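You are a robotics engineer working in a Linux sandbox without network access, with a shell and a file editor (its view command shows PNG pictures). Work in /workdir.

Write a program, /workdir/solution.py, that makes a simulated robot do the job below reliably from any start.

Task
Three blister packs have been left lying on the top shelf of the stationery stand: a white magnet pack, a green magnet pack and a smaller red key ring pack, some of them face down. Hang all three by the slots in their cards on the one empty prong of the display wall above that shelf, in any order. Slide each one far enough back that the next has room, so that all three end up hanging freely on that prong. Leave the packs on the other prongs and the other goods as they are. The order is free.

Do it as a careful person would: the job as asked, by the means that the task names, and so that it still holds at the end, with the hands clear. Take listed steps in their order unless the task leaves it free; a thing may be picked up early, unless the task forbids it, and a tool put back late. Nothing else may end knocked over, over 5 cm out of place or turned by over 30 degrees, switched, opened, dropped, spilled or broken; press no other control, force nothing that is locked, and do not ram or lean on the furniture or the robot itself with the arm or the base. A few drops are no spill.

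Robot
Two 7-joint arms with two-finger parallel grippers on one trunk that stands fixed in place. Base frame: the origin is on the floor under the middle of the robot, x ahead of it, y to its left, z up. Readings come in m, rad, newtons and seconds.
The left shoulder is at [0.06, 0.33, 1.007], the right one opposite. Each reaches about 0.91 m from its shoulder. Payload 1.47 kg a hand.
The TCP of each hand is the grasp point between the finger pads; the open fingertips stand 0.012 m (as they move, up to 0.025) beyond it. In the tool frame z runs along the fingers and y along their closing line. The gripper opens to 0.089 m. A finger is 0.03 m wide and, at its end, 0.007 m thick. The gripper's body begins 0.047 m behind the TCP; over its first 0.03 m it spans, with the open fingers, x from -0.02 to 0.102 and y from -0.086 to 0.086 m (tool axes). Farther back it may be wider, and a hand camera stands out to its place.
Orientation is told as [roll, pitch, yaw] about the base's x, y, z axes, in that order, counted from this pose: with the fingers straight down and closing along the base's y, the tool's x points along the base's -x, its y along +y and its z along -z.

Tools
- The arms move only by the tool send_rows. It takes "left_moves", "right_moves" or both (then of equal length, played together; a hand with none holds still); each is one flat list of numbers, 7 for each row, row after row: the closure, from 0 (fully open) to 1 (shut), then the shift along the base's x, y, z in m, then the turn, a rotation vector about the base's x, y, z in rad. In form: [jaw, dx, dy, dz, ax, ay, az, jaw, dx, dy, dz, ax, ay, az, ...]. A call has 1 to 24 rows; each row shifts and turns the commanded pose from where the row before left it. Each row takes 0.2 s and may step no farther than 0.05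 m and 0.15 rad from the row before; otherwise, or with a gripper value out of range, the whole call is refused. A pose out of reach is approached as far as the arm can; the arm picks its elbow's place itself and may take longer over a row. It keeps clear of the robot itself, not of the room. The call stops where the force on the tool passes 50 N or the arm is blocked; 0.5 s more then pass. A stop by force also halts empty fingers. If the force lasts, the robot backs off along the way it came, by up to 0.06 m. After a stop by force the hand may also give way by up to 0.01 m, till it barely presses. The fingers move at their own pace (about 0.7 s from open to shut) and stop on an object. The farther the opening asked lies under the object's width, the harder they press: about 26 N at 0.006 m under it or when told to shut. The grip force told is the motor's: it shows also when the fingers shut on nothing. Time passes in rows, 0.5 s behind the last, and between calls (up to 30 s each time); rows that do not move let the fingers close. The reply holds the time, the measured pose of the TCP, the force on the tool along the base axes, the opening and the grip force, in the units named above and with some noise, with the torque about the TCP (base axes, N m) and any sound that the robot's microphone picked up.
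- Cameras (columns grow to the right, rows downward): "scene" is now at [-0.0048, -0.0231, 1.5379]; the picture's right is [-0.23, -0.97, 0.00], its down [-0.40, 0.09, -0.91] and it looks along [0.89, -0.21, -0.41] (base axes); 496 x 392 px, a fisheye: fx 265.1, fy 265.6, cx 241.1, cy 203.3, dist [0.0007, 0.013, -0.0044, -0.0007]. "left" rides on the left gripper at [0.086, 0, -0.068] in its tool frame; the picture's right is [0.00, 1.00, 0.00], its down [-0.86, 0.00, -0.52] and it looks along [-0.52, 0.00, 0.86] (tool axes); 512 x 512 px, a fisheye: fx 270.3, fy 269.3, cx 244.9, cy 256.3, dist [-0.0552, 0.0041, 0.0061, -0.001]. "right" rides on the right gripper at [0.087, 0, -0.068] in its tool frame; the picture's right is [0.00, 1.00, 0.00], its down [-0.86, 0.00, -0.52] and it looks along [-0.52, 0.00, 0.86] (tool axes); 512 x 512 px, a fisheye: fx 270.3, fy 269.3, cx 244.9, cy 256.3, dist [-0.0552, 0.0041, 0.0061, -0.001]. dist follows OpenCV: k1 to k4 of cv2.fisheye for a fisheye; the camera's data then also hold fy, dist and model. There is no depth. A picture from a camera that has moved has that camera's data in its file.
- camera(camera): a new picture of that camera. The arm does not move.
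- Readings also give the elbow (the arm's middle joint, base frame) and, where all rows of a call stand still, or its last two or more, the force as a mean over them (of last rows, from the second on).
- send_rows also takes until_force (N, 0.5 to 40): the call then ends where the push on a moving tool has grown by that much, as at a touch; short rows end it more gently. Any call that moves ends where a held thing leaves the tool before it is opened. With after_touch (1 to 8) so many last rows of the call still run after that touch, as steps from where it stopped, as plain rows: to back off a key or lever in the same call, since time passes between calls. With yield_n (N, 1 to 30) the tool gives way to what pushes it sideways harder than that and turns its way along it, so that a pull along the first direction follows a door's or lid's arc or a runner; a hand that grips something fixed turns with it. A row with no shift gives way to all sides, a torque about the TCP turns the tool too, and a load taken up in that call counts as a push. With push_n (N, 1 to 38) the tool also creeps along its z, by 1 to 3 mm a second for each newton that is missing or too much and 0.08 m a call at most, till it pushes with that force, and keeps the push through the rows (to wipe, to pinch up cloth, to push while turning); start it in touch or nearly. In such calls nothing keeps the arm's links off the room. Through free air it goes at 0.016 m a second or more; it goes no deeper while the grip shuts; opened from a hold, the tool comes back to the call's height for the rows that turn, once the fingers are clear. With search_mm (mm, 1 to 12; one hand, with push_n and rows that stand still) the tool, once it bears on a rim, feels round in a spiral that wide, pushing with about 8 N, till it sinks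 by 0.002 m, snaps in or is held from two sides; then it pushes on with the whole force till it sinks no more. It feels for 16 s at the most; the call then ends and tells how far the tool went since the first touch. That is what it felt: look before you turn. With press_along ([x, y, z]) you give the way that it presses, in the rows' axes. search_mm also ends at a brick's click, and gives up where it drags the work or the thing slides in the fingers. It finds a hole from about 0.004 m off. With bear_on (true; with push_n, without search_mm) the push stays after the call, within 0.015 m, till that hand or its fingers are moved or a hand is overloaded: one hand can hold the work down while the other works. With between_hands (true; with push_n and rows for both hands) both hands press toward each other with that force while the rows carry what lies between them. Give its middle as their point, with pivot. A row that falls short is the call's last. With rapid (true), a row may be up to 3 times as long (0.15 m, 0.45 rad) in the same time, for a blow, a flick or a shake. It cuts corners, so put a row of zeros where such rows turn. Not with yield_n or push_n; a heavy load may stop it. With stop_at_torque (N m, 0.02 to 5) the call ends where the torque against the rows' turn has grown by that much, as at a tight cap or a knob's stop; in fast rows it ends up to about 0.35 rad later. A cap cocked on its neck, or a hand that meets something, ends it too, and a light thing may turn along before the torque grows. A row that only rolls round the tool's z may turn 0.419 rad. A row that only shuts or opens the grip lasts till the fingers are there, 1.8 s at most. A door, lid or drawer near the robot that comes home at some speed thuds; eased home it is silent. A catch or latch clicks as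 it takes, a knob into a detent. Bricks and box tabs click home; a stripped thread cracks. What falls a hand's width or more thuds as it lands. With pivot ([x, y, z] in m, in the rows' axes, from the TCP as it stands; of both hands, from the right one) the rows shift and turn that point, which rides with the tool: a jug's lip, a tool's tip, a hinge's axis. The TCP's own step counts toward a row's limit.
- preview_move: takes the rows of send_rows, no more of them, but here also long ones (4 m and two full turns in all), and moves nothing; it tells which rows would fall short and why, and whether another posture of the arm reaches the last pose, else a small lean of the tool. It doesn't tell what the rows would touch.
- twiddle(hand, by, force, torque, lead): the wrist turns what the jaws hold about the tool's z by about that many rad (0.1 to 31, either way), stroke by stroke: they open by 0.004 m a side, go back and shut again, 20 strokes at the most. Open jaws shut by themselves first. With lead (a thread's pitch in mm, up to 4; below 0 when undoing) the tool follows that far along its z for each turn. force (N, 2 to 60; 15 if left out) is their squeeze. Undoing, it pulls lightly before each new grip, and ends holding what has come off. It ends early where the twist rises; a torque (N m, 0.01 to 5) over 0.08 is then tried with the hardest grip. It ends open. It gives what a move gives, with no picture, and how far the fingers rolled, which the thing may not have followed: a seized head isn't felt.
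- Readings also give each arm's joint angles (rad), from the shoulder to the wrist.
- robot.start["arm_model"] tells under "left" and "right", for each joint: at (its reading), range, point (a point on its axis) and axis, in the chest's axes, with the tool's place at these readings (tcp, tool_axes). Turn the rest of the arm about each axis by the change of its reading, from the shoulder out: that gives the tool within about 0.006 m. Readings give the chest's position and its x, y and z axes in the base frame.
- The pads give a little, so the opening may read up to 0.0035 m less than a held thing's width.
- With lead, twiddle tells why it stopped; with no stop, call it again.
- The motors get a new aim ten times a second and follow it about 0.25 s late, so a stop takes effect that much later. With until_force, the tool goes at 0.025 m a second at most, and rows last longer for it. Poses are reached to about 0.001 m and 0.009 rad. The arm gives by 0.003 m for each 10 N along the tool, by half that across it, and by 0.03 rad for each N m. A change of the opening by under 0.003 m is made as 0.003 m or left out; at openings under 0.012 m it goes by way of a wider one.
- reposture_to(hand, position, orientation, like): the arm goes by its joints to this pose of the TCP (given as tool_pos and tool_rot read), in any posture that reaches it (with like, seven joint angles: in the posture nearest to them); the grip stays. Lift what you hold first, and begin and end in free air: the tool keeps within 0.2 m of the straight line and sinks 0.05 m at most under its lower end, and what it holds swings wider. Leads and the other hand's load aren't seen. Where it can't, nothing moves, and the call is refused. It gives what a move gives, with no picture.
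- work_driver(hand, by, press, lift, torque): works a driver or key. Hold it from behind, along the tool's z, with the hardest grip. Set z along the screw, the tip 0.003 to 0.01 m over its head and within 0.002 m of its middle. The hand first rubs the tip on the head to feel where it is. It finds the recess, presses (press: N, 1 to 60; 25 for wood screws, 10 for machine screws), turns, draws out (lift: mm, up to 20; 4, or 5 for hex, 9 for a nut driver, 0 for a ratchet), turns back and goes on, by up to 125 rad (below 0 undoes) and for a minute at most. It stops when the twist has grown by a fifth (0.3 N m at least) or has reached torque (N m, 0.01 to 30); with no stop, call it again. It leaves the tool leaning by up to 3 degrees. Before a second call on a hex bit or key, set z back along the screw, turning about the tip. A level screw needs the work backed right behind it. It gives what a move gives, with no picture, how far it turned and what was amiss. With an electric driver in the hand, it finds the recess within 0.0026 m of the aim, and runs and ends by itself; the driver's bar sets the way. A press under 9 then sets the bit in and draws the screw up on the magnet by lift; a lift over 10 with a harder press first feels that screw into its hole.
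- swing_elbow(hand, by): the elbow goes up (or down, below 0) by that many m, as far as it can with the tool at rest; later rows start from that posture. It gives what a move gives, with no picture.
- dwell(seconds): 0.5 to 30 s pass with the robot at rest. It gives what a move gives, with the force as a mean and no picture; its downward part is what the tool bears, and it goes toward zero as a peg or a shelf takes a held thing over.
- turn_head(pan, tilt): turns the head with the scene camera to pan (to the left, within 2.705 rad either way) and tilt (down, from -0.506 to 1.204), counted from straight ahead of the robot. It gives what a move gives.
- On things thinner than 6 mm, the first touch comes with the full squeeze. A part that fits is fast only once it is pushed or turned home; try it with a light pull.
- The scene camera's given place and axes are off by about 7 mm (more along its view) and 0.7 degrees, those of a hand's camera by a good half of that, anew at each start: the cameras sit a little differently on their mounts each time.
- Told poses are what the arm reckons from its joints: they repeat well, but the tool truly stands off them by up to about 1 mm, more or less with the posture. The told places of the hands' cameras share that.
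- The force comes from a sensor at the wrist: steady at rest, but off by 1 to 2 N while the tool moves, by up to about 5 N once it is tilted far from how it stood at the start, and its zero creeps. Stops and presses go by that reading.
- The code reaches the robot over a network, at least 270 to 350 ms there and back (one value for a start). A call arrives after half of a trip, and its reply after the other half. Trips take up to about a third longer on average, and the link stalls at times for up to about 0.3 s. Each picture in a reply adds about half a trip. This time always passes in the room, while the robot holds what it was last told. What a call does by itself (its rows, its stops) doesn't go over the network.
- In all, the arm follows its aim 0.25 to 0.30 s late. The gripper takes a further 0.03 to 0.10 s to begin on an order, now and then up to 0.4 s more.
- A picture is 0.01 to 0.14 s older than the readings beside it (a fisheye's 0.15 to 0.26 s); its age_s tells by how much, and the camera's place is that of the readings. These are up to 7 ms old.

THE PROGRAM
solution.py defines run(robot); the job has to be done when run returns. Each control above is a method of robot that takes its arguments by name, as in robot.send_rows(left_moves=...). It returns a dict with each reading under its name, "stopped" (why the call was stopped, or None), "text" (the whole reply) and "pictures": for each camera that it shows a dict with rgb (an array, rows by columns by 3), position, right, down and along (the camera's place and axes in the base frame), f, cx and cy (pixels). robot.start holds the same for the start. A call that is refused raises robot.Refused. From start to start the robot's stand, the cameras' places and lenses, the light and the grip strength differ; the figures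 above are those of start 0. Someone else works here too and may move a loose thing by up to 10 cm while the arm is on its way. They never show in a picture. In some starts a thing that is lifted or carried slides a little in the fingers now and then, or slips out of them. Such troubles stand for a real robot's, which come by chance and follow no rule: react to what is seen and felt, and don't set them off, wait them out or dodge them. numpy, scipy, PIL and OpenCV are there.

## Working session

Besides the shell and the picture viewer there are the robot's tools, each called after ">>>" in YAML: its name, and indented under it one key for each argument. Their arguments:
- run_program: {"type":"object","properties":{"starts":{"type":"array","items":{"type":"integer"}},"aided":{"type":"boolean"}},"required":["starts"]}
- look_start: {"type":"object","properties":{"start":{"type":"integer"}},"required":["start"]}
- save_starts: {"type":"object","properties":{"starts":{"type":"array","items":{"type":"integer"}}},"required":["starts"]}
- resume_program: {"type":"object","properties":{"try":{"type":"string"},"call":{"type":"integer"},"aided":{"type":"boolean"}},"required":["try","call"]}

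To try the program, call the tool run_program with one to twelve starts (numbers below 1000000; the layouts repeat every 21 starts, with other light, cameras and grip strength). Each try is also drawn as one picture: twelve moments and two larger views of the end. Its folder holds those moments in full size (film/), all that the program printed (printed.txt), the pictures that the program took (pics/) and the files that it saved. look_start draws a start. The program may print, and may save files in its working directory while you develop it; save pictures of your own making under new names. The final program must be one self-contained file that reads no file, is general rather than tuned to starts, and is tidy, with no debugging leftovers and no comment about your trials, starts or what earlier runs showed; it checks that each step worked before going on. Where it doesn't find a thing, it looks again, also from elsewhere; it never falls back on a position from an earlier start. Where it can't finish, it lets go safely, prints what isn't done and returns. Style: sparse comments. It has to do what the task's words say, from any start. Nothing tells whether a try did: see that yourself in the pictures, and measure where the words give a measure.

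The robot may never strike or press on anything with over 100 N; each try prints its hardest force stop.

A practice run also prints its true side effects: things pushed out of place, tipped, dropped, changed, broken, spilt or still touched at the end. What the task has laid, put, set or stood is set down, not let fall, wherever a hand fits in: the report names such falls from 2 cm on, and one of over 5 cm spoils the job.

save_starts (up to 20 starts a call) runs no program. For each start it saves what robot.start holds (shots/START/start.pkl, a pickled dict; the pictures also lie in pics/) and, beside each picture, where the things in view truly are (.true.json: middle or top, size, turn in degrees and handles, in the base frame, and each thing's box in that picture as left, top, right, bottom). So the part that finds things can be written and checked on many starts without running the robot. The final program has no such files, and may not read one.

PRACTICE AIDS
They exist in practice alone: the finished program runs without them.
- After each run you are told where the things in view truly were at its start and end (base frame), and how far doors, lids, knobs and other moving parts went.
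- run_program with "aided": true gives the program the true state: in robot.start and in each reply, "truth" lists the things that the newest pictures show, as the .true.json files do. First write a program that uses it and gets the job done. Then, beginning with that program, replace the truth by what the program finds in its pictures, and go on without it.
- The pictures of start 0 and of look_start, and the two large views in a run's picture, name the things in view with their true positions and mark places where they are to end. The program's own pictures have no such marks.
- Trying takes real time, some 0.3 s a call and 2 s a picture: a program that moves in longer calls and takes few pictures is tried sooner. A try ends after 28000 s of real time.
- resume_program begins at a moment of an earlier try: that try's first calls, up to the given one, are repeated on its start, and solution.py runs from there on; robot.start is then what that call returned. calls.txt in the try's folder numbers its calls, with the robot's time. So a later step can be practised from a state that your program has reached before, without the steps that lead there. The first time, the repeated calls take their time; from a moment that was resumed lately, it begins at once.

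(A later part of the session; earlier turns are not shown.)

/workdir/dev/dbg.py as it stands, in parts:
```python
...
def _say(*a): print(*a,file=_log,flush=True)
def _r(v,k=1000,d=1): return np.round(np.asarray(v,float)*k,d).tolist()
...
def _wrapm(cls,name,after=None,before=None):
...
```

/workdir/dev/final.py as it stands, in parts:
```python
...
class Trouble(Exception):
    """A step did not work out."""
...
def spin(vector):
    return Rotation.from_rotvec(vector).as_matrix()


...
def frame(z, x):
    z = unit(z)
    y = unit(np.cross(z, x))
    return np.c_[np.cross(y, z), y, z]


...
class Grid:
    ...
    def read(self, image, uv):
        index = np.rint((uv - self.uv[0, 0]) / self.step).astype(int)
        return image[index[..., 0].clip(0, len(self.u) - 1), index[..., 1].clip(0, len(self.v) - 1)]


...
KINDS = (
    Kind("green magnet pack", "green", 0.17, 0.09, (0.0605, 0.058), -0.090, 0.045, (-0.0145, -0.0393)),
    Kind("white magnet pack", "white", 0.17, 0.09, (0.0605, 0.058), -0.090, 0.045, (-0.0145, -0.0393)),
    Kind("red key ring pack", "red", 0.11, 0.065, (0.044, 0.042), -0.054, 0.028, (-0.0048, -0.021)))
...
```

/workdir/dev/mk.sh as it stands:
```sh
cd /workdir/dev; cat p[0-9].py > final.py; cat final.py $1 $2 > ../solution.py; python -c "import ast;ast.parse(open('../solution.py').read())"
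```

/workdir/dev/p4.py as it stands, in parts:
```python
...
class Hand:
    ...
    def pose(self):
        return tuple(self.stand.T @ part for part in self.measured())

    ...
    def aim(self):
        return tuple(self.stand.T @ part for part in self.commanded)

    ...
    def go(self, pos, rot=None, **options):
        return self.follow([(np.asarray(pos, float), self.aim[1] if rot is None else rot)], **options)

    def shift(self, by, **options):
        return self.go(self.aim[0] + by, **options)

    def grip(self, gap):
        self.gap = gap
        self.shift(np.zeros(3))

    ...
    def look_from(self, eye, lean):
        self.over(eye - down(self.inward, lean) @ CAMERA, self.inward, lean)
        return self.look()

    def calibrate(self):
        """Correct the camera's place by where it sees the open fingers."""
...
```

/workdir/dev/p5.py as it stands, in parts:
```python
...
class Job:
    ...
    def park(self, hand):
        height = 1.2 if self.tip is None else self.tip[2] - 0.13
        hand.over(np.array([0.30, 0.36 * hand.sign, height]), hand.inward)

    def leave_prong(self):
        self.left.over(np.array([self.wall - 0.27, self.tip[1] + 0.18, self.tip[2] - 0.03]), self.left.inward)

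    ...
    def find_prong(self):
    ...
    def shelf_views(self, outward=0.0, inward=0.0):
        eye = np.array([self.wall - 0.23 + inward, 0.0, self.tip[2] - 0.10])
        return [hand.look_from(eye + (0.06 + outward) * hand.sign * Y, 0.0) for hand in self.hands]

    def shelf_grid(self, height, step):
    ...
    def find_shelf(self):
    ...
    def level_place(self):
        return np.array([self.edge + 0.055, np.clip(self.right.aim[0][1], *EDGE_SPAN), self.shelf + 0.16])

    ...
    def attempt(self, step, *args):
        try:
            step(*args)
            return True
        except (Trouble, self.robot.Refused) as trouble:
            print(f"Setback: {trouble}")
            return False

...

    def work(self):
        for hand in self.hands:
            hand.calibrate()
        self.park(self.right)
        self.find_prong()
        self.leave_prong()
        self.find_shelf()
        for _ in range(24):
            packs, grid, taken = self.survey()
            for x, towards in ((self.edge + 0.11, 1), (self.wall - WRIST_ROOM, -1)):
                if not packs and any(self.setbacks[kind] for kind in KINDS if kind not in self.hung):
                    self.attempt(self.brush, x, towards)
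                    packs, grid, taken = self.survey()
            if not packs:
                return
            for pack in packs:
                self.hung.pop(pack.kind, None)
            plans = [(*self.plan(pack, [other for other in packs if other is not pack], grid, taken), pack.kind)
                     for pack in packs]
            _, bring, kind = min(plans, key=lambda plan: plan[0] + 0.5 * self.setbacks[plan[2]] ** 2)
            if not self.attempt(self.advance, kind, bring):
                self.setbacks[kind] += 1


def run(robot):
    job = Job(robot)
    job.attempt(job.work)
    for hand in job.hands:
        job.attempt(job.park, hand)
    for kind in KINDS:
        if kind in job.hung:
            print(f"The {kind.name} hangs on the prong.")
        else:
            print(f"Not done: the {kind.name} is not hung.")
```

```bash
cd /workdir/runs; for r in 023_start2 023_start3 023_start4; do echo "--- $r"; tail -n 22 $r/log.txt | sed 's/, /,/g' | cut -c1-210; done
```

```text
--- 023_start2
survey white pos[612.0,157.8,781.9] yaw-90.0 tilt0.9 up1 sup0.96
survey red pos[588.9,-19.2,784.5] yaw-39.9 tilt1.2 up1 sup1.00
plan green 22.23
plan white 541.38
plan red 3.12
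== pull red pos[588.9,-19.2,784.5] yaw-39.9 tilt1.2 up1 sup1.00 [0.55  0.055]
   l 265.9  [299.3,361.2,1107.9] e [-0.7,1.2,-1.8] [4.0,-5.0,4.0] F [0.1,0.1,0.1] w 0.0 q [-0.6,-0.8,0.3,2.3,0.2,1.7,-2.0] 
   r 267.7  [544.8,14.8,975.2] e [-2.7,-0.7,-5.1] [-4.0,12.0,2.0] F [0.2,0.2,0.5] w 0.0 q [0.5,0.4,0.1,1.4,-0.0,1.3,-0.9] 
   r 269.0  [544.6,14.1,895.9] e [-2.9,-1.4,-4.4] [-2.0,14.0,3.0] F [0.2,0.3,0.7] w 0.0 q [0.6,0.5,0.1,1.6,-0.0,1.1,-0.9] 
  view 42 right
track red pos[588.8,-19.4,784.3] yaw-39.8 tilt0.1 up1 sup1.00 d [0.1,-0.2,-0.2]
   r 270.9  [544.5,14.4,843.9] e [-3.0,-1.1,-5.1] [-2.0,12.0,2.0] F [0.2,0.4,0.6] w 0.0 q [0.6,0.6,0.1,1.6,-0.0,1.0,-0.9] 
   r 272.8  [544.1,14.5,821.0] e [-3.4,-1.0,-5.0] [-2.0,14.0,4.0] F [0.1,0.4,0.7] w 0.0 q [0.6,0.6,0.1,1.7,-0.0,0.9,-0.9] 
   r 274.4 STOP  the row's line,as far along as the tool got [544.7,14.1,815.2] e [0.0,0.0,0.0] [0.0,0.0,0.0] F [0.1,0.2,0.9] w 0.0 q [0.6,0.6,0.1,1.7,-0.0,0.9,-0.9] 
  view 43 right
track red pos[589.0,-19.1,785.1] yaw-39.8 tilt0.3 up1 sup0.86 d [-0.1,0.3,0.8]
   r 277.1  [548.8,52.8,815.2] e [0.0,0.0,0.0] [0.0,0.0,0.0] F [-0.5,-2.4,7.0] w 0.0 q [0.6,0.7,0.1,1.5,-0.0,0.9,-0.9] 
   r 278.8  [546.9,53.7,924.8] e [-1.9,0.9,-5.5] [-4.0,9.0,-0.0] F [0.2,0.3,-0.1] w 0.0 q [0.6,0.6,0.1,1.4,-0.0,1.2,-0.9] 
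!! follow Trouble('left arm: out of reach')
   l 283.7  [299.8,360.2,1108.8] e [-0.2,0.2,-0.9] [-5.0,-3.0,2.0] F [0.0,0.0,0.2] w 0.0 q [-0.6,-0.8,0.3,2.3,0.2,1.7,-2.0] 
   r 287.9  [298.3,-358.3,1105.3] e [-1.7,1.7,-4.4] [-9.0,7.0,0.0] F [0.1,0.2,-0.1] w 0.0 q [0.3,-0.8,-0.2,2.3,-0.2,1.7,-1.4] 
real 526 cpu 33
--- 023_start3
  view 115 left
   r 860.2  [489.1,-147.0,1071.3] e [-0.3,-0.5,0.1] [2.0,-0.0,-2.0] F [-0.7,-0.9,-0.2] w 0.0248 q [0.5,-0.1,-0.1,1.8,-0.0,1.4,-1.2] 
  view 116 right
survey white pos[482.1,-4.5,785.6] yaw177.2 tilt0.5 up0 sup1.00
plan white 3.13
== pull white pos[482.1,-4.5,785.6] yaw177.2 tilt0.5 up0 sup1.00 [0.558 0.031]
   l 867.9  [297.6,359.7,1110.5] e [-2.4,-0.3,1.3] [-4.0,-2.0,-6.0] F [1.6,-0.4,0.4] w 0.0 q [-0.3,-0.8,0.1,2.3,0.1,1.7,-1.8] 
   r 869.9  [519.1,-8.3,980.0] e [-0.3,0.6,-0.2] [2.0,0.0,0.0] F [0.1,-0.7,-0.1] w 0.0 q [0.6,0.3,0.0,1.6,-0.0,1.2,-1.0] 
   r 871.4  [572.1,-8.4,900.9] e [0.1,0.4,0.7] [3.0,-0.0,-2.0] F [-0.1,-0.5,0.3] w 0.0 q [0.5,0.5,0.0,1.6,-0.0,1.1,-1.0] 
  view 117 right
track white pos[484.4,-2.3,787.7] yaw177.4 tilt0.8 up0 sup0.99 d [-2.2,-2.3,2.2]
   r 873.4  [571.6,-8.6,850.0] e [-0.4,0.3,-0.1] [3.0,-2.0,-2.0] F [-0.3,-1.2,-0.3] w 0.0 q [0.5,0.6,0.0,1.6,-0.0,1.0,-1.0] 
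   r 875.2  [571.9,-8.2,826.8] e [-0.1,0.6,-0.3] [3.0,-2.0,-2.0] F [-0.2,-0.8,-0.1] w 0.0 q [0.5,0.6,0.0,1.6,-0.0,0.9,-1.0] 
   r 877.5 STOP  the row's line,as far along as the tool got [572.2,-8.2,814.8] e [0.0,0.0,0.0] [0.0,0.0,0.0] F [-0.6,-0.4,0.6] w 0.0 q [0.5,0.6,0.0,1.6,-0.0,0.9,-1.0] 
  view 118 right
track white pos[484.2,-3.1,787.3] yaw177.4 tilt0.4 up0 sup0.79 d [0.2,0.8,-0.4]
   r 880.5  [559.3,32.5,815.1] e [0.0,0.0,0.0] [0.0,0.0,0.0] F [-1.0,-1.4,6.7] w 0.0 q [0.6,0.6,0.0,1.6,-0.0,0.9,-0.9] 
   r 882.2  [537.2,31.8,925.2] e [-2.2,-0.7,-5.0] [-0.0,5.0,0.0] F [-0.3,-1.0,-0.4] w 0.0 q [0.6,0.5,0.1,1.6,-0.0,1.1,-0.9] 
!! follow Trouble('left arm: out of reach')
   l 888.5  [300.0,360.3,1109.7] e [-0.0,0.3,0.5] [0.0,2.0,-1.0] F [0.9,-0.1,0.3] w 0.0 q [-0.3,-0.8,0.1,2.3,0.1,1.7,-1.8] 
   r 892.7  [300.1,-360.1,1104.4] e [0.1,-0.1,-4.8] [-0.0,8.0,0.0] F [-0.4,-0.3,0.2] w 0.0 q [0.3,-0.8,-0.3,2.3,-0.2,1.7,-1.4] 
real 1579 cpu 76
--- 023_start4
survey white pos[561.4,208.3,783.8] yaw-90.1 tilt0.2 up1 sup0.93
survey red pos[463.8,-17.7,786.8] yaw-171.7 tilt3.0 up0 sup1.00
plan green 24.53
plan white 505.26
plan red 5.68
== pull red pos[463.8,-17.7,786.8] yaw-171.7 tilt3.0 up0 sup1.00 [0.481 0.01 ]
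   l 242.4  [299.4,358.7,1110.4] e [-0.6,-1.3,0.4] [-4.0,-2.0,-2.0] F [0.0,-0.4,-0.1] w 0.0 q [-0.2,-0.8,0.0,2.3,0.0,1.7,-1.7] 
   r 245.1  [517.4,-10.9,980.7] e [0.3,-1.0,0.0] [2.0,-2.0,-0.0] F [-1.0,-0.7,-0.2] w 0.0 q [0.6,0.3,0.0,1.6,-0.0,1.2,-1.0] 
   r 247.1  [517.4,-9.7,900.9] e [0.3,0.2,0.2] [2.0,-2.0,-0.0] F [-0.5,-0.5,-0.1] w 0.0 q [0.6,0.4,0.0,1.8,-0.0,1.0,-1.0] 
  view 38 right
track red pos[464.2,-16.6,785.8] yaw-171.6 tilt4.2 up0 sup1.00 d [-0.5,-1.1,-1.0]
   r 248.9  [517.4,-9.6,852.6] e [0.3,0.3,1.0] [2.0,-2.0,-0.0] F [-0.4,-0.5,0.3] w 0.0 q [0.6,0.4,0.0,1.8,-0.0,0.9,-1.0] 
   r 250.8  [517.4,-10.4,828.9] e [0.3,-0.5,0.3] [2.0,-2.0,-0.0] F [-0.5,-0.5,0.1] w 0.0 q [0.6,0.4,0.0,1.9,-0.0,0.8,-0.9] 
   r 252.8 STOP  the row's line,as far along as the tool got [517.6,-10.0,817.9] e [0.0,0.0,0.0] [0.0,0.0,0.0] F [-0.6,-0.6,0.6] w 0.0 q [0.6,0.5,0.0,1.9,-0.0,0.8,-0.9] 
  view 39 right
track red pos[464.5,-16.3,786.4] yaw-171.3 tilt4.3 up0 sup0.92 d [-0.4,-0.2,0.6]
   r 255.6  [483.9,10.3,817.6] e [0.0,0.0,0.0] [0.0,0.0,0.0] F [0.9,-1.8,6.5] w 0.0 q [0.6,0.4,0.0,1.9,-0.0,0.8,-0.9] 
   r 257.5  [481.3,10.3,926.1] e [-2.6,-0.0,-4.6] [-3.0,13.0,0.0] F [-0.6,-0.6,-0.2] w 0.0 q [0.6,0.3,0.1,1.8,-0.0,1.1,-0.9] 
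!! follow Trouble('left arm: out of reach')
   l 264.0  [300.5,360.6,1110.9] e [0.5,0.6,0.9] [-2.0,0.0,-2.0] F [0.7,-0.5,0.0] w 0.0 q [-0.2,-0.8,0.1,2.3,0.0,1.7,-1.7] 
   r 267.2  [296.4,-359.8,1104.1] e [-3.6,0.2,-5.9] [2.0,5.0,-0.0] F [-0.7,-0.6,-0.4] w 0.0 q [0.4,-0.8,-0.3,2.3,-0.2,1.7,-1.4] 
real 476 cpu 27
```

```bash
cd /workdir/runs; for r in 023_start107 023_start0 023_start1 023_start3; do echo "--- $r"; grep -nE "^(== (INJECT|brush|pull|slide)|!!)" $r/log.txt | grep -v "not seen\|injected drop" | sed 's/, /,/g' | cut -c1-130; done
```

```text
--- 023_start107
37:== slide green pos[577.8,-39.6,788.0] yaw89.7 tilt0.4 up0 sup1.00 0 1.566 -1.566 [ 0.507 -0.05 ]
83:== INJECT [513.0,-50.0,941.0] [0.0,-0.39,-0.92] [1.0,-0.0,0.0]
105:== slide green pos[670.7,-9.7,784.5] yaw4.3 tilt1.9 up1 sup1.00 1 1.646 -0.076 [ 0.507 -0.04 ]
151:== INJECT [503.6,-3.4,1176.6] [0.0,-1.0,-0.0] [0.84,-0.0,0.54]
176:== pull green pos[495.7,-26.3,785.4] yaw-173.9 tilt0.6 up0 sup1.00 [ 0.587 -0.057]
199:== slide green pos[492.4,-63.4,788.0] yaw-173.9 tilt0.8 up0 sup0.97 1 -1.465 3.036 [ 0.507 -0.05 ]
281:== slide red pos[577.7,-230.2,785.3] yaw89.4 tilt1.6 up0 sup1.00 0 1.56 -1.56 [ 0.507 -0.05 ]
328:== INJECT [536.8,-9.7,1170.0] [-0.0,-1.0,-0.0] [0.87,-0.0,0.48]
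351:== slide red pos[496.9,-17.4,785.8] yaw-179.7 tilt0.3 up0 sup1.00 1 -1.566 3.137 [ 0.507 -0.04 ]
396:== INJECT [498.1,-38.5,919.0] [0.0,1.0,-0.0] [1.0,-0.0,-0.0]
416:== pull red pos[561.9,-38.8,786.4] yaw-2.1 tilt0.4 up0 sup1.00 [ 0.547 -0.017]
437:== slide red pos[600.0,-18.6,786.8] yaw-2.2 tilt1.3 up0 sup1.00 1 1.532 0.039 [ 0.507 -0.05 ]
517:== slide white pos[615.8,155.4,783.9] yaw-90.3 tilt0.6 up1 sup0.98 1 -0.005 1.576 [ 0.617 -0.04 ]
563:== INJECT [504.7,-8.3,1146.1] [0.0,-1.0,-0.0] [0.88,0.0,0.48]
584:== slide white pos[499.1,-3.5,785.8] yaw175.1 tilt1.1 up0 sup1.00 3 1.485 -3.055 [ 0.507 -0.04 ]
629:== INJECT [512.9,-40.9,941.1] [-0.0,1.0,0.0] [1.0,0.0,-0.0]
647:== pull white pos[610.2,-40.2,787.6] yaw-0.1 tilt1.5 up0 sup1.00 [ 0.527 -0.08 ]
666:== slide white pos[617.6,-77.8,788.8] yaw-0.1 tilt0.9 up0 sup1.00 1 1.569 0.002 [ 0.507 -0.05 ]
--- 023_start0
37:== slide green pos[529.3,-34.6,788.6] yaw90.3 tilt0.9 up0 sup1.00 0 1.576 -1.576 [ 0.461 -0.05 ]
49:!! slide Trouble('the green magnet pack is not where it should be')
60:== slide green pos[476.4,41.9,785.7] yaw91.2 tilt0.9 up0 sup0.97 3 0.021 -1.592 [ 0.461 -0.05 ]
106:== INJECT [466.0,-47.7,940.1] [-0.0,-0.26,-0.97] [1.0,0.0,-0.0]
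128:== pull green pos[614.0,-82.1,787.0] yaw-5.4 tilt0.8 up0 sup1.00 [ 0.521 -0.114]
151:== slide green pos[612.0,-121.4,788.4] yaw-5.5 tilt0.6 up0 sup1.00 1 1.475 0.096 [ 0.461 -0.05 ]
168:!! slide Trouble('the fingers missed the blister of the green magnet pack')
179:== slide green pos[611.2,-121.2,786.8] yaw-5.8 tilt0.9 up0 sup1.00 0 -0.101 0.101 [ 0.461 -0.05 ]
224:== INJECT [466.2,-51.0,940.5] [0.0,1.0,0.0] [1.0,-0.0,0.0]
246:== pull green pos[606.1,-46.3,787.1] yaw2.3 tilt0.8 up0 sup1.00 [ 0.521 -0.09 ]
269:== slide green pos[611.3,-85.7,787.5] yaw2.3 tilt1.2 up0 sup1.00 0 0.04 -0.04 [ 0.461 -0.05 ]
363:== slide red pos[530.5,-224.1,786.9] yaw90.4 tilt0.8 up0 sup1.00 0 1.579 -1.579 [ 0.461 -0.05 ]
410:== INJECT [519.4,2.2,1206.9] [-0.0,-1.0,-0.01] [0.84,-0.01,0.54]
433:== slide red pos[470.7,-22.8,788.8] yaw-109.6 tilt0.7 up0 sup1.00 1 -0.342 1.913 [ 0.461 -0.04 ]
479:!! follow Trouble('right arm: stopped in row 18 (right hand): the held thing left the tool; the commanded pose is now the meas
496:== pull red pos[573.3,-56.7,784.7] yaw13.8 tilt0.9 up1 sup1.00 [ 0.521 -0.11 ]
517:== slide red pos[572.5,-95.9,783.8] yaw14.0 tilt0.4 up1 sup1.00 1 1.814 -0.244 [ 0.461 -0.05 ]
596:== slide white pos[561.4,159.8,783.1] yaw-90.0 tilt1.2 up1 sup0.98 1 -0.0 1.571 [ 0.571 -0.04 ]
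--- 023_start1
37:== slide green pos[530.8,14.0,787.3] yaw90.1 tilt1.1 up0 sup1.00 0 1.573 -1.573 [ 0.462 -0.05 ]
49:!! slide Trouble('the green magnet pack is not where it should be')
60:== slide red pos[531.2,-176.7,785.4] yaw90.4 tilt0.6 up0 sup1.00 0 1.579 -1.579 [ 0.462 -0.11 ]
106:== INJECT [467.1,-109.0,940.6] [-0.0,-0.39,-0.92] [1.0,0.0,-0.0]
128:== pull red pos[572.7,-101.4,790.8] yaw-10.9 tilt5.9 up1 sup1.00 [ 0.482 -0.111]
151:== slide red pos[535.9,-121.2,783.2] yaw-10.5 tilt1.4 up1 sup1.00 1 1.387 0.184 [ 0.462 -0.05 ]
196:== INJECT [452.1,-48.4,918.0] [-0.0,-1.0,-0.0] [1.0,-0.0,-0.0]
218:== pull red pos[530.6,-49.8,783.8] yaw4.2 tilt1.3 up1 sup1.00 [ 0.482 -0.094]
241:== slide red pos[536.1,-88.8,783.0] yaw4.3 tilt1.4 up1 sup1.00 1 1.647 -0.076 [ 0.462 -0.05 ]
322:== pull green pos[603.4,4.7,794.1] yaw96.9 tilt2.8 up0 sup0.99 [ 0.552 -0.085]
343:== slide green pos[545.7,7.4,785.7] yaw96.8 tilt1.6 up0 sup0.97 3 0.119 -1.69 [ 0.462 -0.05 ]
357:!! follow Trouble('right arm: stopped in row 1 (right hand): the force on the tool passed its limit at 50 N (the readings are 
368:== pull green pos[547.6,4.5,786.9] yaw96.9 tilt1.3 up0 sup0.97 [ 0.552 -0.125]
389:== slide green pos[541.5,-34.7,787.0] yaw96.9 tilt1.5 up0 sup1.00 3 0.12 -1.691 [ 0.462 -0.05 ]
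435:== INJECT [467.5,-47.0,940.6] [0.0,-0.99,-0.13] [1.0,0.0,-0.0]
455:== slide green pos[596.9,-23.9,785.3] yaw7.0 tilt2.2 up1 sup1.00 0 0.121 -0.121 [ 0.462 -0.04 ]
501:== INJECT [452.6,40.7,1149.7] [-0.0,-1.0,0.0] [0.87,-0.0,0.48]
524:== pull green pos[434.5,9.4,786.4] yaw-176.1 tilt0.7 up0 sup1.00 [ 0.522 -0.024]
545:== slide green pos[432.6,-30.1,789.0] yaw-175.4 tilt0.6 up0 sup0.97 2 0.08 3.061 [ 0.462 -0.05 ]
625:== slide white pos[563.1,209.7,784.6] yaw-90.3 tilt0.7 up1 sup1.00 1 -0.006 1.576 [ 0.562 -0.05 ]
671:== INJECT [456.2,18.2,1097.2] [0.0,-1.0,-0.0] [0.93,0.0,0.37]
692:== slide white pos[493.4,36.1,787.8] yaw-169.9 tilt0.8 up0 sup1.00 1 -1.394 2.965 [ 0.462 -0.04 ]
738:== INJECT [467.1,-37.9,940.3] [0.0,0.79,-0.61] [1.0,-0.0,0.0]
756:== pull white pos[555.8,-62.3,788.7] yaw-11.1 tilt0.5 up0 sup1.00 [ 0.502 -0.065]
775:== slide white pos[591.9,-82.5,788.3] yaw-11.4 tilt0.3 up0 sup1.00 1 1.372 0.199 [ 0.462 -0.07 ]
--- 023_start3
37:== slide green pos[530.6,-30.1,789.4] yaw90.6 tilt0.9 up0 sup1.00 0 1.582 -1.582 [ 0.458 -0.05 ]
84:== INJECT [457.0,-18.7,1071.1] [0.0,-1.0,0.0] [0.95,0.0,0.31]
109:== pull green pos[517.4,-34.2,786.5] yaw-171.4 tilt1.3 up0 sup0.94 [ 0.558 -0.021]
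132:== pull green pos[473.4,-30.6,805.5] yaw-170.8 tilt0.6 up0 sup0.97 [ 0.558 -0.056]
155:== slide green pos[469.9,-70.1,788.8] yaw-171.0 tilt1.3 up0 sup1.00 1 -1.413 2.984 [ 0.468 -0.08 ]
200:== INJECT [463.9,-80.8,940.6] [0.0,1.0,0.0] [1.0,-0.0,0.0]
222:== pull green pos[581.9,-74.7,786.4] yaw0.2 tilt0.7 up0 sup1.00 [ 0.488 -0.035]
245:== slide green pos[578.4,-36.4,787.1] yaw0.4 tilt0.9 up0 sup1.00 1 1.577 -0.006 [ 0.468 -0.05 ]
327:== slide red pos[532.4,-219.6,786.0] yaw90.7 tilt0.5 up0 sup1.00 0 1.584 -1.584 [ 0.458 -0.05 ]
373:== INJECT [463.6,-50.3,940.3] [0.0,-0.26,-0.97] [1.0,0.0,0.0]
393:== slide red pos[561.8,-31.3,783.7] yaw-2.4 tilt0.5 up1 sup1.00 1 1.529 0.042 [ 0.458 -0.04 ]
438:== INJECT [464.0,-40.6,940.7] [-0.0,-1.0,0.0] [1.0,-0.0,-0.0]
458:== pull red pos[506.3,-38.2,784.6] yaw-0.6 tilt0.8 up1 sup1.00 [ 0.488 -0.058]
479:== slide red pos[542.1,-57.1,783.8] yaw-0.7 tilt0.8 up1 sup1.00 1 1.558 0.012 [ 0.468 -0.06 ]
562:== slide white pos[558.4,162.0,782.2] yaw-89.8 tilt0.1 up1 sup0.95 1 0.003 1.568 [ 0.558 -0.05 ]
608:== INJECT [459.3,-31.4,1019.1] [0.0,-1.0,0.0] [0.98,0.0,0.19]
626:== slide white pos[539.4,-35.1,783.9] yaw-3.3 tilt1.0 up1 sup0.98 1 1.513 0.057 [ 0.458 -0.04 ]
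672:== INJECT [481.6,2.8,1181.3] [-0.01,-1.0,-0.0] [0.84,-0.01,0.54]
693:== pull white pos[482.1,-4.5,785.6] yaw177.2 tilt0.5 up0 sup1.00 [0.558 0.031]
706:!! follow Trouble('left arm: out of reach')
```

```bash
cd /workdir/runs; sed -n 343,367p 023_start1/log.txt | sed 's/, /,/g' | cut -c1-200; echo; sed -n 126,150p 023_start3/log.txt | sed 's/, /,/g' | cut -c1-150; echo; for r in 023_start*; do grep -B2 -A1 -E "^(!! slide|== pull)" $r/log.txt >/dev/null; done; python - <<'E'
import glob,re
for f in sorted(glob.glob('/workdir/runs/023*/log.txt')):
    L=open(f).read().split('\n');out=[]
    for i,l in enumerate(L):
        if l.startswith('== pull'):
            k=i+1
            while not(L[k].startswith('!! follow') or L[k].startswith('survey') or (L[k].startswith('   l') and k>i+3)):k+=1
            m=[x for x in L[i:k] if x.startswith('   r')][-1]
            out.append((round(float(re.search(r'\[[-\d.]+, ([-\d.]+)',m).group(1))),'FAIL' if L[k].startswith('!!') else 'ok'))
    print(f.split('/')[3],out)
E
```

```text
== slide green pos[545.7,7.4,785.7] yaw96.8 tilt1.6 up0 sup0.97 3 0.119 -1.69 [ 0.462 -0.05 ]
   l 429.6  [298.1,362.8,1112.0] e [-1.9,2.8,1.6] [4.0,7.0,-1.0] F [0.8,0.1,0.5] w 0.0 q [-0.3,-0.8,0.1,2.3,0.1,1.7,-1.8] 
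   r 433.6  [515.5,-83.5,974.7] e [-3.7,-1.6,-5.5] [9.0,-1.0,0.0] F [0.7,0.2,-0.3] w 0.0741 q [0.5,0.2,-0.0,1.8,0.0,1.2,0.4] 
   r 435.2  [552.9,-83.4,884.4] e [-3.6,-1.5,-5.8] [9.0,1.0,0.0] F [0.6,0.4,-0.4] w 0.0741 q [0.5,0.4,-0.0,1.8,0.0,1.0,0.3] 
  view 63 right
track green pos[545.7,6.6,788.3] yaw96.7 tilt0.8 up0 sup1.00 d [-0.8,0.1,2.6]
   r 437.1  [552.9,-83.9,835.8] e [-3.2,-1.1,-5.2] [10.0,5.0,3.0] F [0.7,0.6,-0.2] w 0.0741 q [0.5,0.4,-0.1,1.9,0.1,0.8,0.3] 
   r 439.1  [552.3,-84.0,812.5] e [-3.8,-1.2,-5.5] [10.0,6.0,3.0] F [0.9,0.3,-0.2] w 0.0741 q [0.5,0.5,-0.1,1.9,0.1,0.8,0.3] 
   r 440.9 STOP  the row's line,as far along as the tool got [553.0,-83.8,806.3] e [0.0,0.0,0.0] [0.0,0.0,0.0] F [0.6,0.5,0.5] w 0.0741 q [0.5,0.5,-0.1,1.9,0.1,0.8,0.3] 
  view 64 right
track green pos[546.0,7.1,788.7] yaw96.9 tilt0.1 up0 sup0.88 d [0.5,-0.4,0.4]
   r 442.7  [555.4,-82.2,808.9] e [-1.4,0.1,-0.7] [-0.0,1.0,-0.0] F [0.8,0.4,-0.2] w 0.0741 q [0.5,0.5,-0.1,1.9,0.1,0.8,0.3] 
   r 444.0  [555.5,-82.1,808.9] e [-1.3,0.2,-0.7] [2.0,1.0,-0.0] F [0.5,0.6,-0.3] w 0.0653 q [0.5,0.5,-0.1,1.9,0.1,0.8,0.3] 
   r 445.4  [556.9,-81.7,808.2] e [0.1,0.6,1.6] [0.0,-2.0,-0.0] F [1.7,0.7,2.6] w 0.0653 q [0.5,0.5,-0.1,1.9,0.1,0.8,0.3] 
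!! follow Trouble('right arm: stopped in row 1 (right hand): the force on the tool passed its limit at 50 N (the readings are from after the stop); the commanded pose is now the measured one')
   r 448.2  [556.4,-83.0,812.4] e [-0.1,-0.5,0.0] [4.0,0.0,4.0] F [0.9,0.1,-0.2] w 0.0745 q [0.5,0.5,-0.1,1.9,0.1,0.8,0.3] 
   r 450.1  [539.2,-82.4,930.9] e [0.0,0.1,0.7] [7.0,-0.0,4.0] F [1.0,0.3,-0.6] w 0.0745 q [0.5,0.3,-0.1,1.8,0.0,1.1,0.3] 
   l 452.8  [487.1,148.4,1072.8] e [-2.1,1.9,0.4] [5.0,9.0,-3.0] F [0.5,0.3,0.4] w 0.0 q [-0.2,-0.1,0.6,1.8,0.0,1.4,-1.2] 
  view 65 left
   r 456.4  [490.0,-146.7,1072.0] e [0.8,-0.2,-0.4] [2.0,9.0,4.0] F [0.7,0.5,-0.3] w 0.0745 q [0.4,-0.0,-0.0,1.8,0.0,1.4,-1.2] 
  view 66 right
survey green pos[547.6,4.5,786.9] yaw96.9 tilt1.3 up0 sup0.97
survey white pos[563.3,210.0,784.2] yaw-90.3 tilt0.8 up1 sup1.00
plan green 3.12
plan white 233.45

survey green pos[473.4,-30.6,805.5] yaw-170.8 tilt0.6 up0 sup0.97
survey white pos[558.7,162.3,780.7] yaw-90.0 tilt0.5 up1 sup0.95
survey red pos[532.1,-220.1,785.7] yaw90.6 tilt1.1 up0 sup1.00
plan green 3.14
plan white 928.81
plan red 42.35
== pull green pos[473.4,-30.6,805.5] yaw-170.8 tilt0.6 up0 sup0.97 [ 0.558 -0.056]
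   l 161.1  [298.3,360.9,1109.0] e [-1.7,0.9,-0.2] [0.0,2.0,-4.0] F [0.2,0.3,-0.6] w 0.0 q [-0.2,-0.8,0.0,2.3,0.0,1.6,-1.7] 
   r 163.1  [518.0,-17.1,973.6] e [-1.4,-0.8,-6.2] [-7.0,11.0,-5.0] F [-0.4,-0.3,-0.6] w 0.0 q [0.5,0.3,0.1,1.7,-0.0,1.2,-1.0] 
   r 164.7  [561.2,-17.7,893.9] e [-1.1,-1.5,-5.9] [-6.0,10.0,-7.0] F [0.0,-0.3,-0.4] w 0.0 q [0.5,0.5,0.0,1.6,-0.0,1.1,-1.0] 
  view 28 right
track green pos[478.7,-21.3,799.8] yaw-171.3 tilt0.8 up0 sup0.63 d [-6.8,-8.4,-5.7]
   r 166.5  [560.3,-17.8,854.7] e [-2.0,-1.6,-6.2] [-6.0,10.0,-7.0] F [-0.1,-0.1,-0.3] w 0.0 q [0.5,0.5,0.0,1.7,-0.0,1.0,-1.0] 
   r 168.4  [560.7,-17.7,832.8] e [-1.6,-1.5,-5.1] [-6.0,9.0,-5.0] F [-0.4,-0.4,-0.4] w 0.0 q [0.5,0.5,0.0,1.7,-0.0,0.9,-1.0] 
   r 171.0 STOP  the row's line,as far along as the tool got [561.3,-16.9,815.1] e [0.0,0.0,0.0] [0.0,0.0,0.0] F [0.0,-0.4,0.3] w 0.0 q [0.5,0.6,0.0,1
  view 29 right
track green pos[480.9,-18.7,796.5] yaw-171.8 tilt1.1 up0 sup0.49 d [-2.6,-2.1,-3.4]
   r 173.8  [558.9,-56.1,815.0] e [0.0,0.0,0.0] [0.0,0.0,0.0] F [0.5,0.8,6.4] w 0.0 q [0.5,0.5,0.0,1.8,-0.0,0.8,-1.1] 
   r 176.3  [538.5,-57.3,923.0] e [-1.0,-1.2,-6.8] [-5.0,10.0,-0.0] F [-0.1,-0.1,-0.1] w 0.0 q [0.5,0.3,0.0,1.8,-0.0,1.1,-1.0] 
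   l 178.8  [489.3,145.6,1071.3] e [-0.1,-0.9,0.1] [4.0,4.0,-4.0] F [0.6,-0.2,0.3] w 0.0 q [-0.1,-0.0,0.5,1.8,0.0,1.4,-1.2] 
  view 30 left
   r 181.1  [488.1,-148.1,1064.9] e [-1.3,-1.6,-6.3] [-2.0,7.0,4.0] F [-0.1,0.1,-0.1] w 0.0 q [0.4,-0.1,-0.0,1.8,0.0,1.4,-1.2] 
  view 31 right
survey green pos[469.9,-70.1,788.8] yaw-171.0 tilt1.3 up0 sup1.00
survey white pos[559.1,162.6,781.5] yaw-89.9 tilt0.5 up1 sup0.98

023_start0 [(-114, 'ok'), (-90, 'ok'), (-110, 'ok')]
023_start1 [(-112, 'ok'), (-94, 'ok'), (-85, 'ok'), (-125, 'ok'), (-24, 'ok'), (-65, 'ok')]
023_start107 [(-57, 'ok'), (-17, 'ok'), (-79, 'ok')]
023_start2 [(-176, 'ok'), (54, 'FAIL')]
023_start3 [(-21, 'ok'), (-57, 'ok'), (-36, 'ok'), (-58, 'ok'), (32, 'FAIL')]
023_start4 [(10, 'FAIL')]
```

View /workdir/runs/023_start4/film.png

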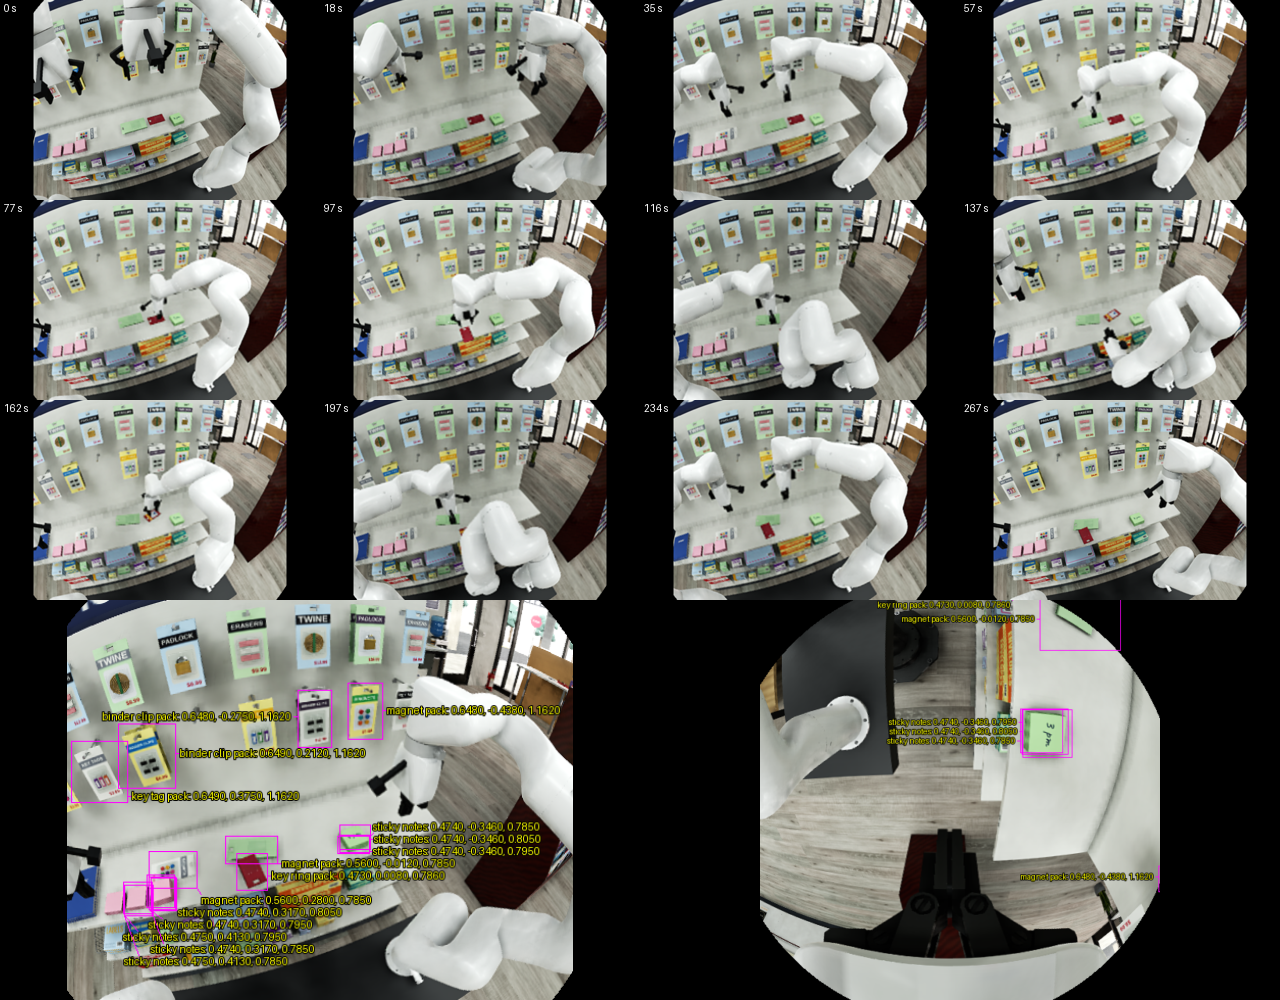

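```bash
cd /workdir/dev && python - <<'E'
s=open('p5.py').read()
def rep(a,b):
    global s
    assert s.count(a)==1,a
    s=s.replace(a,b)
rep("""    def leave_prong(self):
""","""    def innermost_first(self):
        return sorted(self.hands, key=lambda hand: hand.sign * hand.aim[0][1])

    def leave_prong(self):
""")
rep("""        return [hand.look_from(eye + (0.06 + outward) * hand.sign * Y, 0.0) for hand in self.hands]
""","""        views = {hand: hand.look_from(eye + (0.06 + outward) * hand.sign * Y, 0.0) for hand in self.innermost_first()}
        return views[self.left], views[self.right]
""")
rep("""    def work(self):
        for hand in self.hands:
            hand.calibrate()
        self.park(self.right)
        self.find_prong()
        self.leave_prong()
        self.find_shelf()
        for _ in range(24):
""","""    def find_stand(self):
        for hand in self.hands:
            hand.calibrate()
        self.park(self.right)
        self.find_prong()
        self.leave_prong()
        self.find_shelf()

    def work(self):
        if self.edge is None:
            self.find_stand()
        for _ in range(24):
""")
rep("""    job.attempt(job.work)
    for hand in job.hands:
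        job.attempt(job.park, hand)
""","""    for _ in range(3):
        ended = job.attempt(job.work)
        for hand in job.innermost_first():
            job.attempt(job.park, hand)
        if ended:
            break
""")
open('p5.py','w').write(s)
E
grep -n "stand" p4.py p5.py | head -30
cat > x6.py <<'E'
_run2=run
_wrapm(Job,'brush',None,lambda j,a,k:_say('== brush',a))
def run(robot):
    rng=np.random.default_rng(int(np.asarray(robot.start['pictures']['left']['rgb'],int).sum()))
    left={k:1 for k in KINDS}
    pr=Job.present
    def present(j,pack):
        if not left[pack.kind]: return pr(j,pack)
        left[pack.kind]-=1;h=j.right
        h.shift(.02*Z,step=.01);p=j.level_place();h.go(p,frame(X,h.aim[1][:,0]),step=.03)
        h.go(p,frame(X,Z))
        R=spin(rng.uniform(-.15,.15)*Z)@frame(X,Z)
        p=np.array([j.edge+.03,p[1],j.shelf+pack.kind.width/2+.05]);h.go(p,R)
        h.shift(-.06*Z,step=.003,feel=1)
        _say('== INJECT stand',_r(h.pose[0]))
        h.grip(.012);h.grip(.03);h.shift(-.09*R[:,2],step=.01);h.go(h.aim[0]+.1*Z,frame(X,-Y));h.grip(0.0)
        raise Trouble('injected stand')
    Job.present=present
    _run2(robot)
E
sh mk.sh dbg.py x6.py
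```

```text
p4.py:13:    """How far the fingertips stand beyond the TCP."""
p4.py:24:    """One arm. Its poses are told in the stand's axes: x toward the wall, z up."""
p4.py:30:        self.stand, self.mount, self.gap = np.eye(3), np.zeros(3), OPEN
p4.py:39:        return tuple(self.stand.T @ part for part in self.measured())
p4.py:43:        return tuple(self.stand.T @ part for part in self.commanded)
p4.py:51:        return np.array(self.reply[self.side + "_wrist_force"]) @ self.stand
p4.py:58:            next_pos, next_rot = (self.stand @ part for part in target)
p4.py:102:        pos, rot = self.stand @ pos, self.stand @ rot
p4.py:112:        return View(picture, self.stand, self.pose[1] @ self.mount)
p5.py:77:                    hand.stand = axes
p5.py:116:        """The packs that lie on the shelf, and a map of all that stands there."""
p5.py:273:        """Pass the shut fingers low over the shelf to lay flat a slipped pack that stands on its edge."""
p5.py:483:    def stand_by(self):
p5.py:519:            self.stand_by()
p5.py:538:    def find_stand(self):
p5.py:548:            self.find_stand()
```

```bash
cd /workdir/dev && python - <<'E'
s=open('p5.py').read()
def rep(a,b):
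    global s
    assert s.count(a)==1,a
    s=s.replace(a,b)
rep("""        if self.edge is None:
            self.find_stand()
""","")
rep("""    for _ in range(3):
        ended = job.attempt(job.work)
        for hand in job.innermost_first():
            job.attempt(job.park, hand)
        if ended:
            break
""","""    if job.attempt(job.find_stand):
        for _ in range(3):
            if job.attempt(job.work):
                break
            job.park_both()
    job.park_both()
""")
rep("""    def leave_prong(self):
""","""    def park_both(self):
        for hand in self.innermost_first():
            self.attempt(self.park, hand)

    def leave_prong(self):
""")
open('p5.py','w').write(s)
E
grep -n "\.force\|SLOT\[1\]\|SLOT\b" p*.py; sh mk.sh dbg.py x6.py
```

```text
p3.py:6:SLOT = (0.011, 0.018)
p5.py:434:            pack = fit_pack(view, kind, self.tip + (near, 0, -SLOT[0] / 2), upright, True, 0.04)
```

>>> run_program:
  starts: [2,4]

```text
start 2: the program ran to its end; ended at 633 s after 324 calls; force stops 0; side effects: none; picture: runs/024_start2/film.png
truly, at the start (base frame, m): magnet pack middle [0.61, 0.23, 0.785], turned 180.0 degrees; empty shop hook top [0.72, 0.0, 1.24], turned -90.0 degrees; magnet pack middle [0.58, -0.108, 0.785], turned 180.0 degrees; key ring pack middle [0.58, -0.268, 0.785], turned 180.0 degrees; padlock pack middle [0.699, 0.0, 1.402], turned -90.0 degrees; eraser pack middle [0.699, -0.163, 1.402], turned -90.0 degrees; binder clip pack middle [0.699, 0.162, 1.162], turned -90.0 degrees; key tag pack middle [0.699, -0.163, 1.162], turned -90.0 degrees
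truly, at the end (base frame, m): magnet pack middle [0.694, 0.0, 1.162], turned -90.0 degrees; empty shop hook top [0.72, 0.0, 1.24], turned -90.0 degrees; magnet pack middle [0.741, 0.0, 1.162], turned -90.0 degrees; key ring pack middle [0.718, -0.001, 1.192], turned -90.0 degrees; sticky notes middle [0.524, -0.396, 0.805], turned -87.0 degrees; sticky notes middle [0.524, -0.396, 0.795], turned -87.0 degrees; sticky notes middle [0.525, 0.363, 0.795], turned -93.0 degrees; sticky notes middle [0.524, 0.267, 0.805], turned -86.0 degrees; sticky notes middle [0.524, -0.396, 0.785], turned -87.0 degrees; sticky notes middle [0.525, 0.363, 0.785], turned -93.0 degrees; sticky notes middle [0.524, 0.267, 0.795], turned -86.0 degrees; sticky notes middle [0.525, 0.459, 0.795], turned -93.0 degrees; binder clip pack middle [0.698, -0.325, 1.162], turned -90.0 degrees; key tag pack middle [0.699, 0.325, 1.162], turned -90.0 degrees; sticky notes middle [0.524, 0.267, 0.785], turned -86.0 degrees; sticky notes middle [0.525, 0.459, 0.785], turned -93.0 degrees
Setback: right arm: out of reach
Setback: the green magnet pack is not seen hanging
Setback: right arm: out of reach
Setback: the red key ring pack is not seen hanging
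Setback: right arm: out of reach
Setback: the white magnet pack is not seen hanging
The green magnet pack hangs on the prong.
The white magnet pack hangs on the prong.
The red key ring pack hangs on the prong.

start 4: the program ran to its end; ended at 620 s after 329 calls; force stops 0; side effects: none; picture: runs/024_start4/film.png
truly, at the start (base frame, m): magnet pack middle [0.56, 0.28, 0.785], turned 180.0 degrees; empty shop hook top [0.67, 0.05, 1.24], turned -90.0 degrees; magnet pack middle [0.53, -0.058, 0.785], turned 180.0 degrees; key ring pack middle [0.53, -0.218, 0.785], turned 180.0 degrees; eraser pack middle [0.649, -0.113, 1.402], turned -90.0 degrees; padlock pack middle [0.649, 0.05, 1.402], turned -90.0 degrees; twine pack middle [0.649, 0.212, 1.402], turned -90.0 degrees; key tag pack middle [0.649, -0.113, 1.162], turned -90.0 degrees; twine pack middle [0.648, -0.275, 1.402], turned -90.0 degrees; binder clip pack middle [0.649, 0.212, 1.162], turned -90.0 degrees; padlock pack middle [0.679, 0.05, 1.402], turned -90.0 degrees; binder clip pack middle [0.648, -0.275, 1.162], turned -90.0 degrees; binder clip pack middle [0.679, 0.212, 1.162], turned -90.0 degrees; eraser pack middle [0.649, 0.375, 1.402], turned -90.0 degrees; binder clip pack middle [0.678, -0.275, 1.162], turned -90.0 degrees
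truly, at the end (base frame, m): magnet pack middle [0.664, 0.05, 1.162], turned -90.0 degrees; empty shop hook top [0.67, 0.05, 1.24], turned -90.0 degrees; magnet pack middle [0.69, 0.051, 1.162], turned -90.0 degrees; key ring pack middle [0.637, 0.05, 1.192], turned -90.0 degrees; sticky notes middle [0.474, -0.346, 0.805], turned -87.0 degrees; sticky notes middle [0.474, 0.317, 0.805], turned -86.0 degrees; key tag pack middle [0.649, 0.375, 1.162], turned -90.0 degrees; magnet pack middle [0.648, -0.438, 1.162], turned -90.0 degrees; sticky notes middle [0.474, -0.346, 0.795], turned -87.0 degrees; binder clip pack middle [0.648, -0.275, 1.162], turned -90.0 degrees; sticky notes middle [0.474, 0.317, 0.795], turned -86.0 degrees; sticky notes middle [0.475, 0.413, 0.795], turned -93.0 degrees; sticky notes middle [0.474, -0.346, 0.785], turned -87.0 degrees; sticky notes middle [0.474, 0.317, 0.785], turned -86.0 degrees; sticky notes middle [0.475, 0.413, 0.785], turned -93.0 degrees; binder clip pack middle [0.649, 0.212, 1.162], turned -90.0 degrees
Setback: injected stand
Setback: the green magnet pack is not seen hanging
Setback: right arm: out of reach
Setback: the red key ring pack is not seen hanging
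Setback: right arm: out of reach
Setback: the white magnet pack is not seen hanging
The green magnet pack hangs on the prong.
The white magnet pack hangs on the prong.
The red key ring pack hangs on the prong.
```

```bash
cd /workdir/runs; for r in 024_start*; do echo "--- $r"; grep -nE "^(== (INJECT|brush|pull|slide)|!!|survey)|HEARD" $r/log.txt | grep -v "not seen\|injected" | sed 's/, /,/g; s/ e \[.*HEARD/ HEARD/' | cut -c1-120; done
```

```text
--- 024_start2
31:survey green pos[579.6,-38.9,787.7] yaw89.6 tilt1.2 up0 sup1.00
32:survey white pos[611.6,157.6,782.4] yaw-89.9 tilt0.4 up1 sup0.96
33:survey red pos[579.4,-230.3,783.9] yaw89.4 tilt0.8 up0 sup1.00
37:== slide green pos[579.6,-38.9,787.7] yaw89.6 tilt1.2 up0 sup1.00 0 1.564 -1.564 [ 0.509 -0.05 ]
84:== INJECT stand [489.7,-50.0,824.7]
88:!! follow Trouble('right arm: out of reach')
101:survey green pos[559.1,-19.6,789.6] yaw11.6 tilt0.1 up0 sup0.86
102:survey white pos[611.8,157.6,782.4] yaw-89.9 tilt0.2 up1 sup0.95
103:survey red pos[579.8,-229.5,785.6] yaw89.7 tilt1.3 up0 sup1.00
107:== slide green pos[559.1,-19.6,789.6] yaw11.6 tilt0.1 up0 sup0.86 1 1.773 -0.202 [ 0.509 -0.04 ]
185:survey white pos[611.4,157.1,784.1] yaw-90.0 tilt0.1 up1 sup0.95
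186:survey red pos[579.6,-229.9,785.0] yaw89.5 tilt0.0 up0 sup0.95
189:== slide red pos[579.6,-229.9,785.0] yaw89.5 tilt0.0 up0 sup0.95 0 1.563 -1.563 [ 0.509 -0.05 ]
236:== INJECT stand [489.4,-48.8,812.1]
240:!! follow Trouble('right arm: out of reach')
253:survey white pos[611.4,157.4,783.3] yaw-90.0 tilt0.2 up1 sup0.93
254:survey red pos[575.1,-17.6,786.7] yaw35.7 tilt0.2 up0 sup1.00
257:== slide red pos[575.1,-17.6,786.7] yaw35.7 tilt0.2 up0 sup1.00 1 2.194 -0.623 [ 0.509 -0.05 ]
335:survey white pos[611.5,157.2,782.8] yaw-90.0 tilt0.5 up1 sup0.97
337:== slide white pos[611.5,157.2,782.8] yaw-90.0 tilt0.5 up1 sup0.97 1 -0.0 1.571 [ 0.629 -0.04 ]
382:!! follow Trouble('right arm: out of reach')
400:survey white pos[571.6,-39.9,783.7] yaw-0.4 tilt1.6 up1 sup0.98
--- 024_start4
31:survey green pos[529.5,15.3,787.9] yaw90.1 tilt0.7 up0 sup1.00
32:survey white pos[561.4,209.1,783.2] yaw-90.2 tilt0.1 up1 sup1.00
33:survey red pos[530.3,-174.5,786.3] yaw89.9 tilt0.9 up0 sup1.00
37:== slide green pos[529.5,15.3,787.9] yaw90.1 tilt0.7 up0 sup1.00 0 1.573 -1.573 [ 0.46 -0.05]
84:== INJECT stand [439.6,-50.0,875.8]
102:survey green pos[589.1,-10.5,788.3] yaw-4.1 tilt0.9 up0 sup0.97
103:survey white pos[561.9,208.4,784.3] yaw-90.0 tilt0.5 up1 sup0.95
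104:survey red pos[530.4,-174.3,785.8] yaw90.1 tilt0.6 up0 sup1.00
108:== slide green pos[589.1,-10.5,788.3] yaw-4.1 tilt0.9 up0 sup0.97 1 1.499 0.072 [ 0.46 -0.04]
198:survey white pos[561.3,208.5,784.5] yaw-90.2 tilt0.4 up1 sup0.95
199:survey red pos[530.3,-175.1,786.1] yaw89.9 tilt1.2 up0 sup1.00
202:== slide red pos[530.3,-175.1,786.1] yaw89.9 tilt1.2 up0 sup1.00 0 1.568 -1.568 [ 0.46 -0.05]
249:== INJECT stand [440.0,-48.9,812.5]
253:!! follow Trouble('right arm: out of reach')
266:survey white pos[561.3,208.9,783.9] yaw-90.1 tilt0.4 up1 sup0.90
268:== slide white pos[561.3,208.9,783.9] yaw-90.1 tilt0.4 up1 sup0.90 1 -0.002 1.572 [0.57 0.03]
312:!! follow Trouble('right arm: out of reach')
330:survey white pos[523.4,35.5,785.5] yaw2.4 tilt0.5 up1 sup1.00
331:survey red pos[530.0,-56.5,786.6] yaw5.4 tilt0.3 up0 sup1.00
386:survey red pos[530.5,-56.3,787.3] yaw5.3 tilt0.1 up0 sup1.00
388:== slide red pos[530.5,-56.3,787.3] yaw5.3 tilt0.1 up0 sup1.00 1 1.663 -0.092 [ 0.46 -0.05]
```

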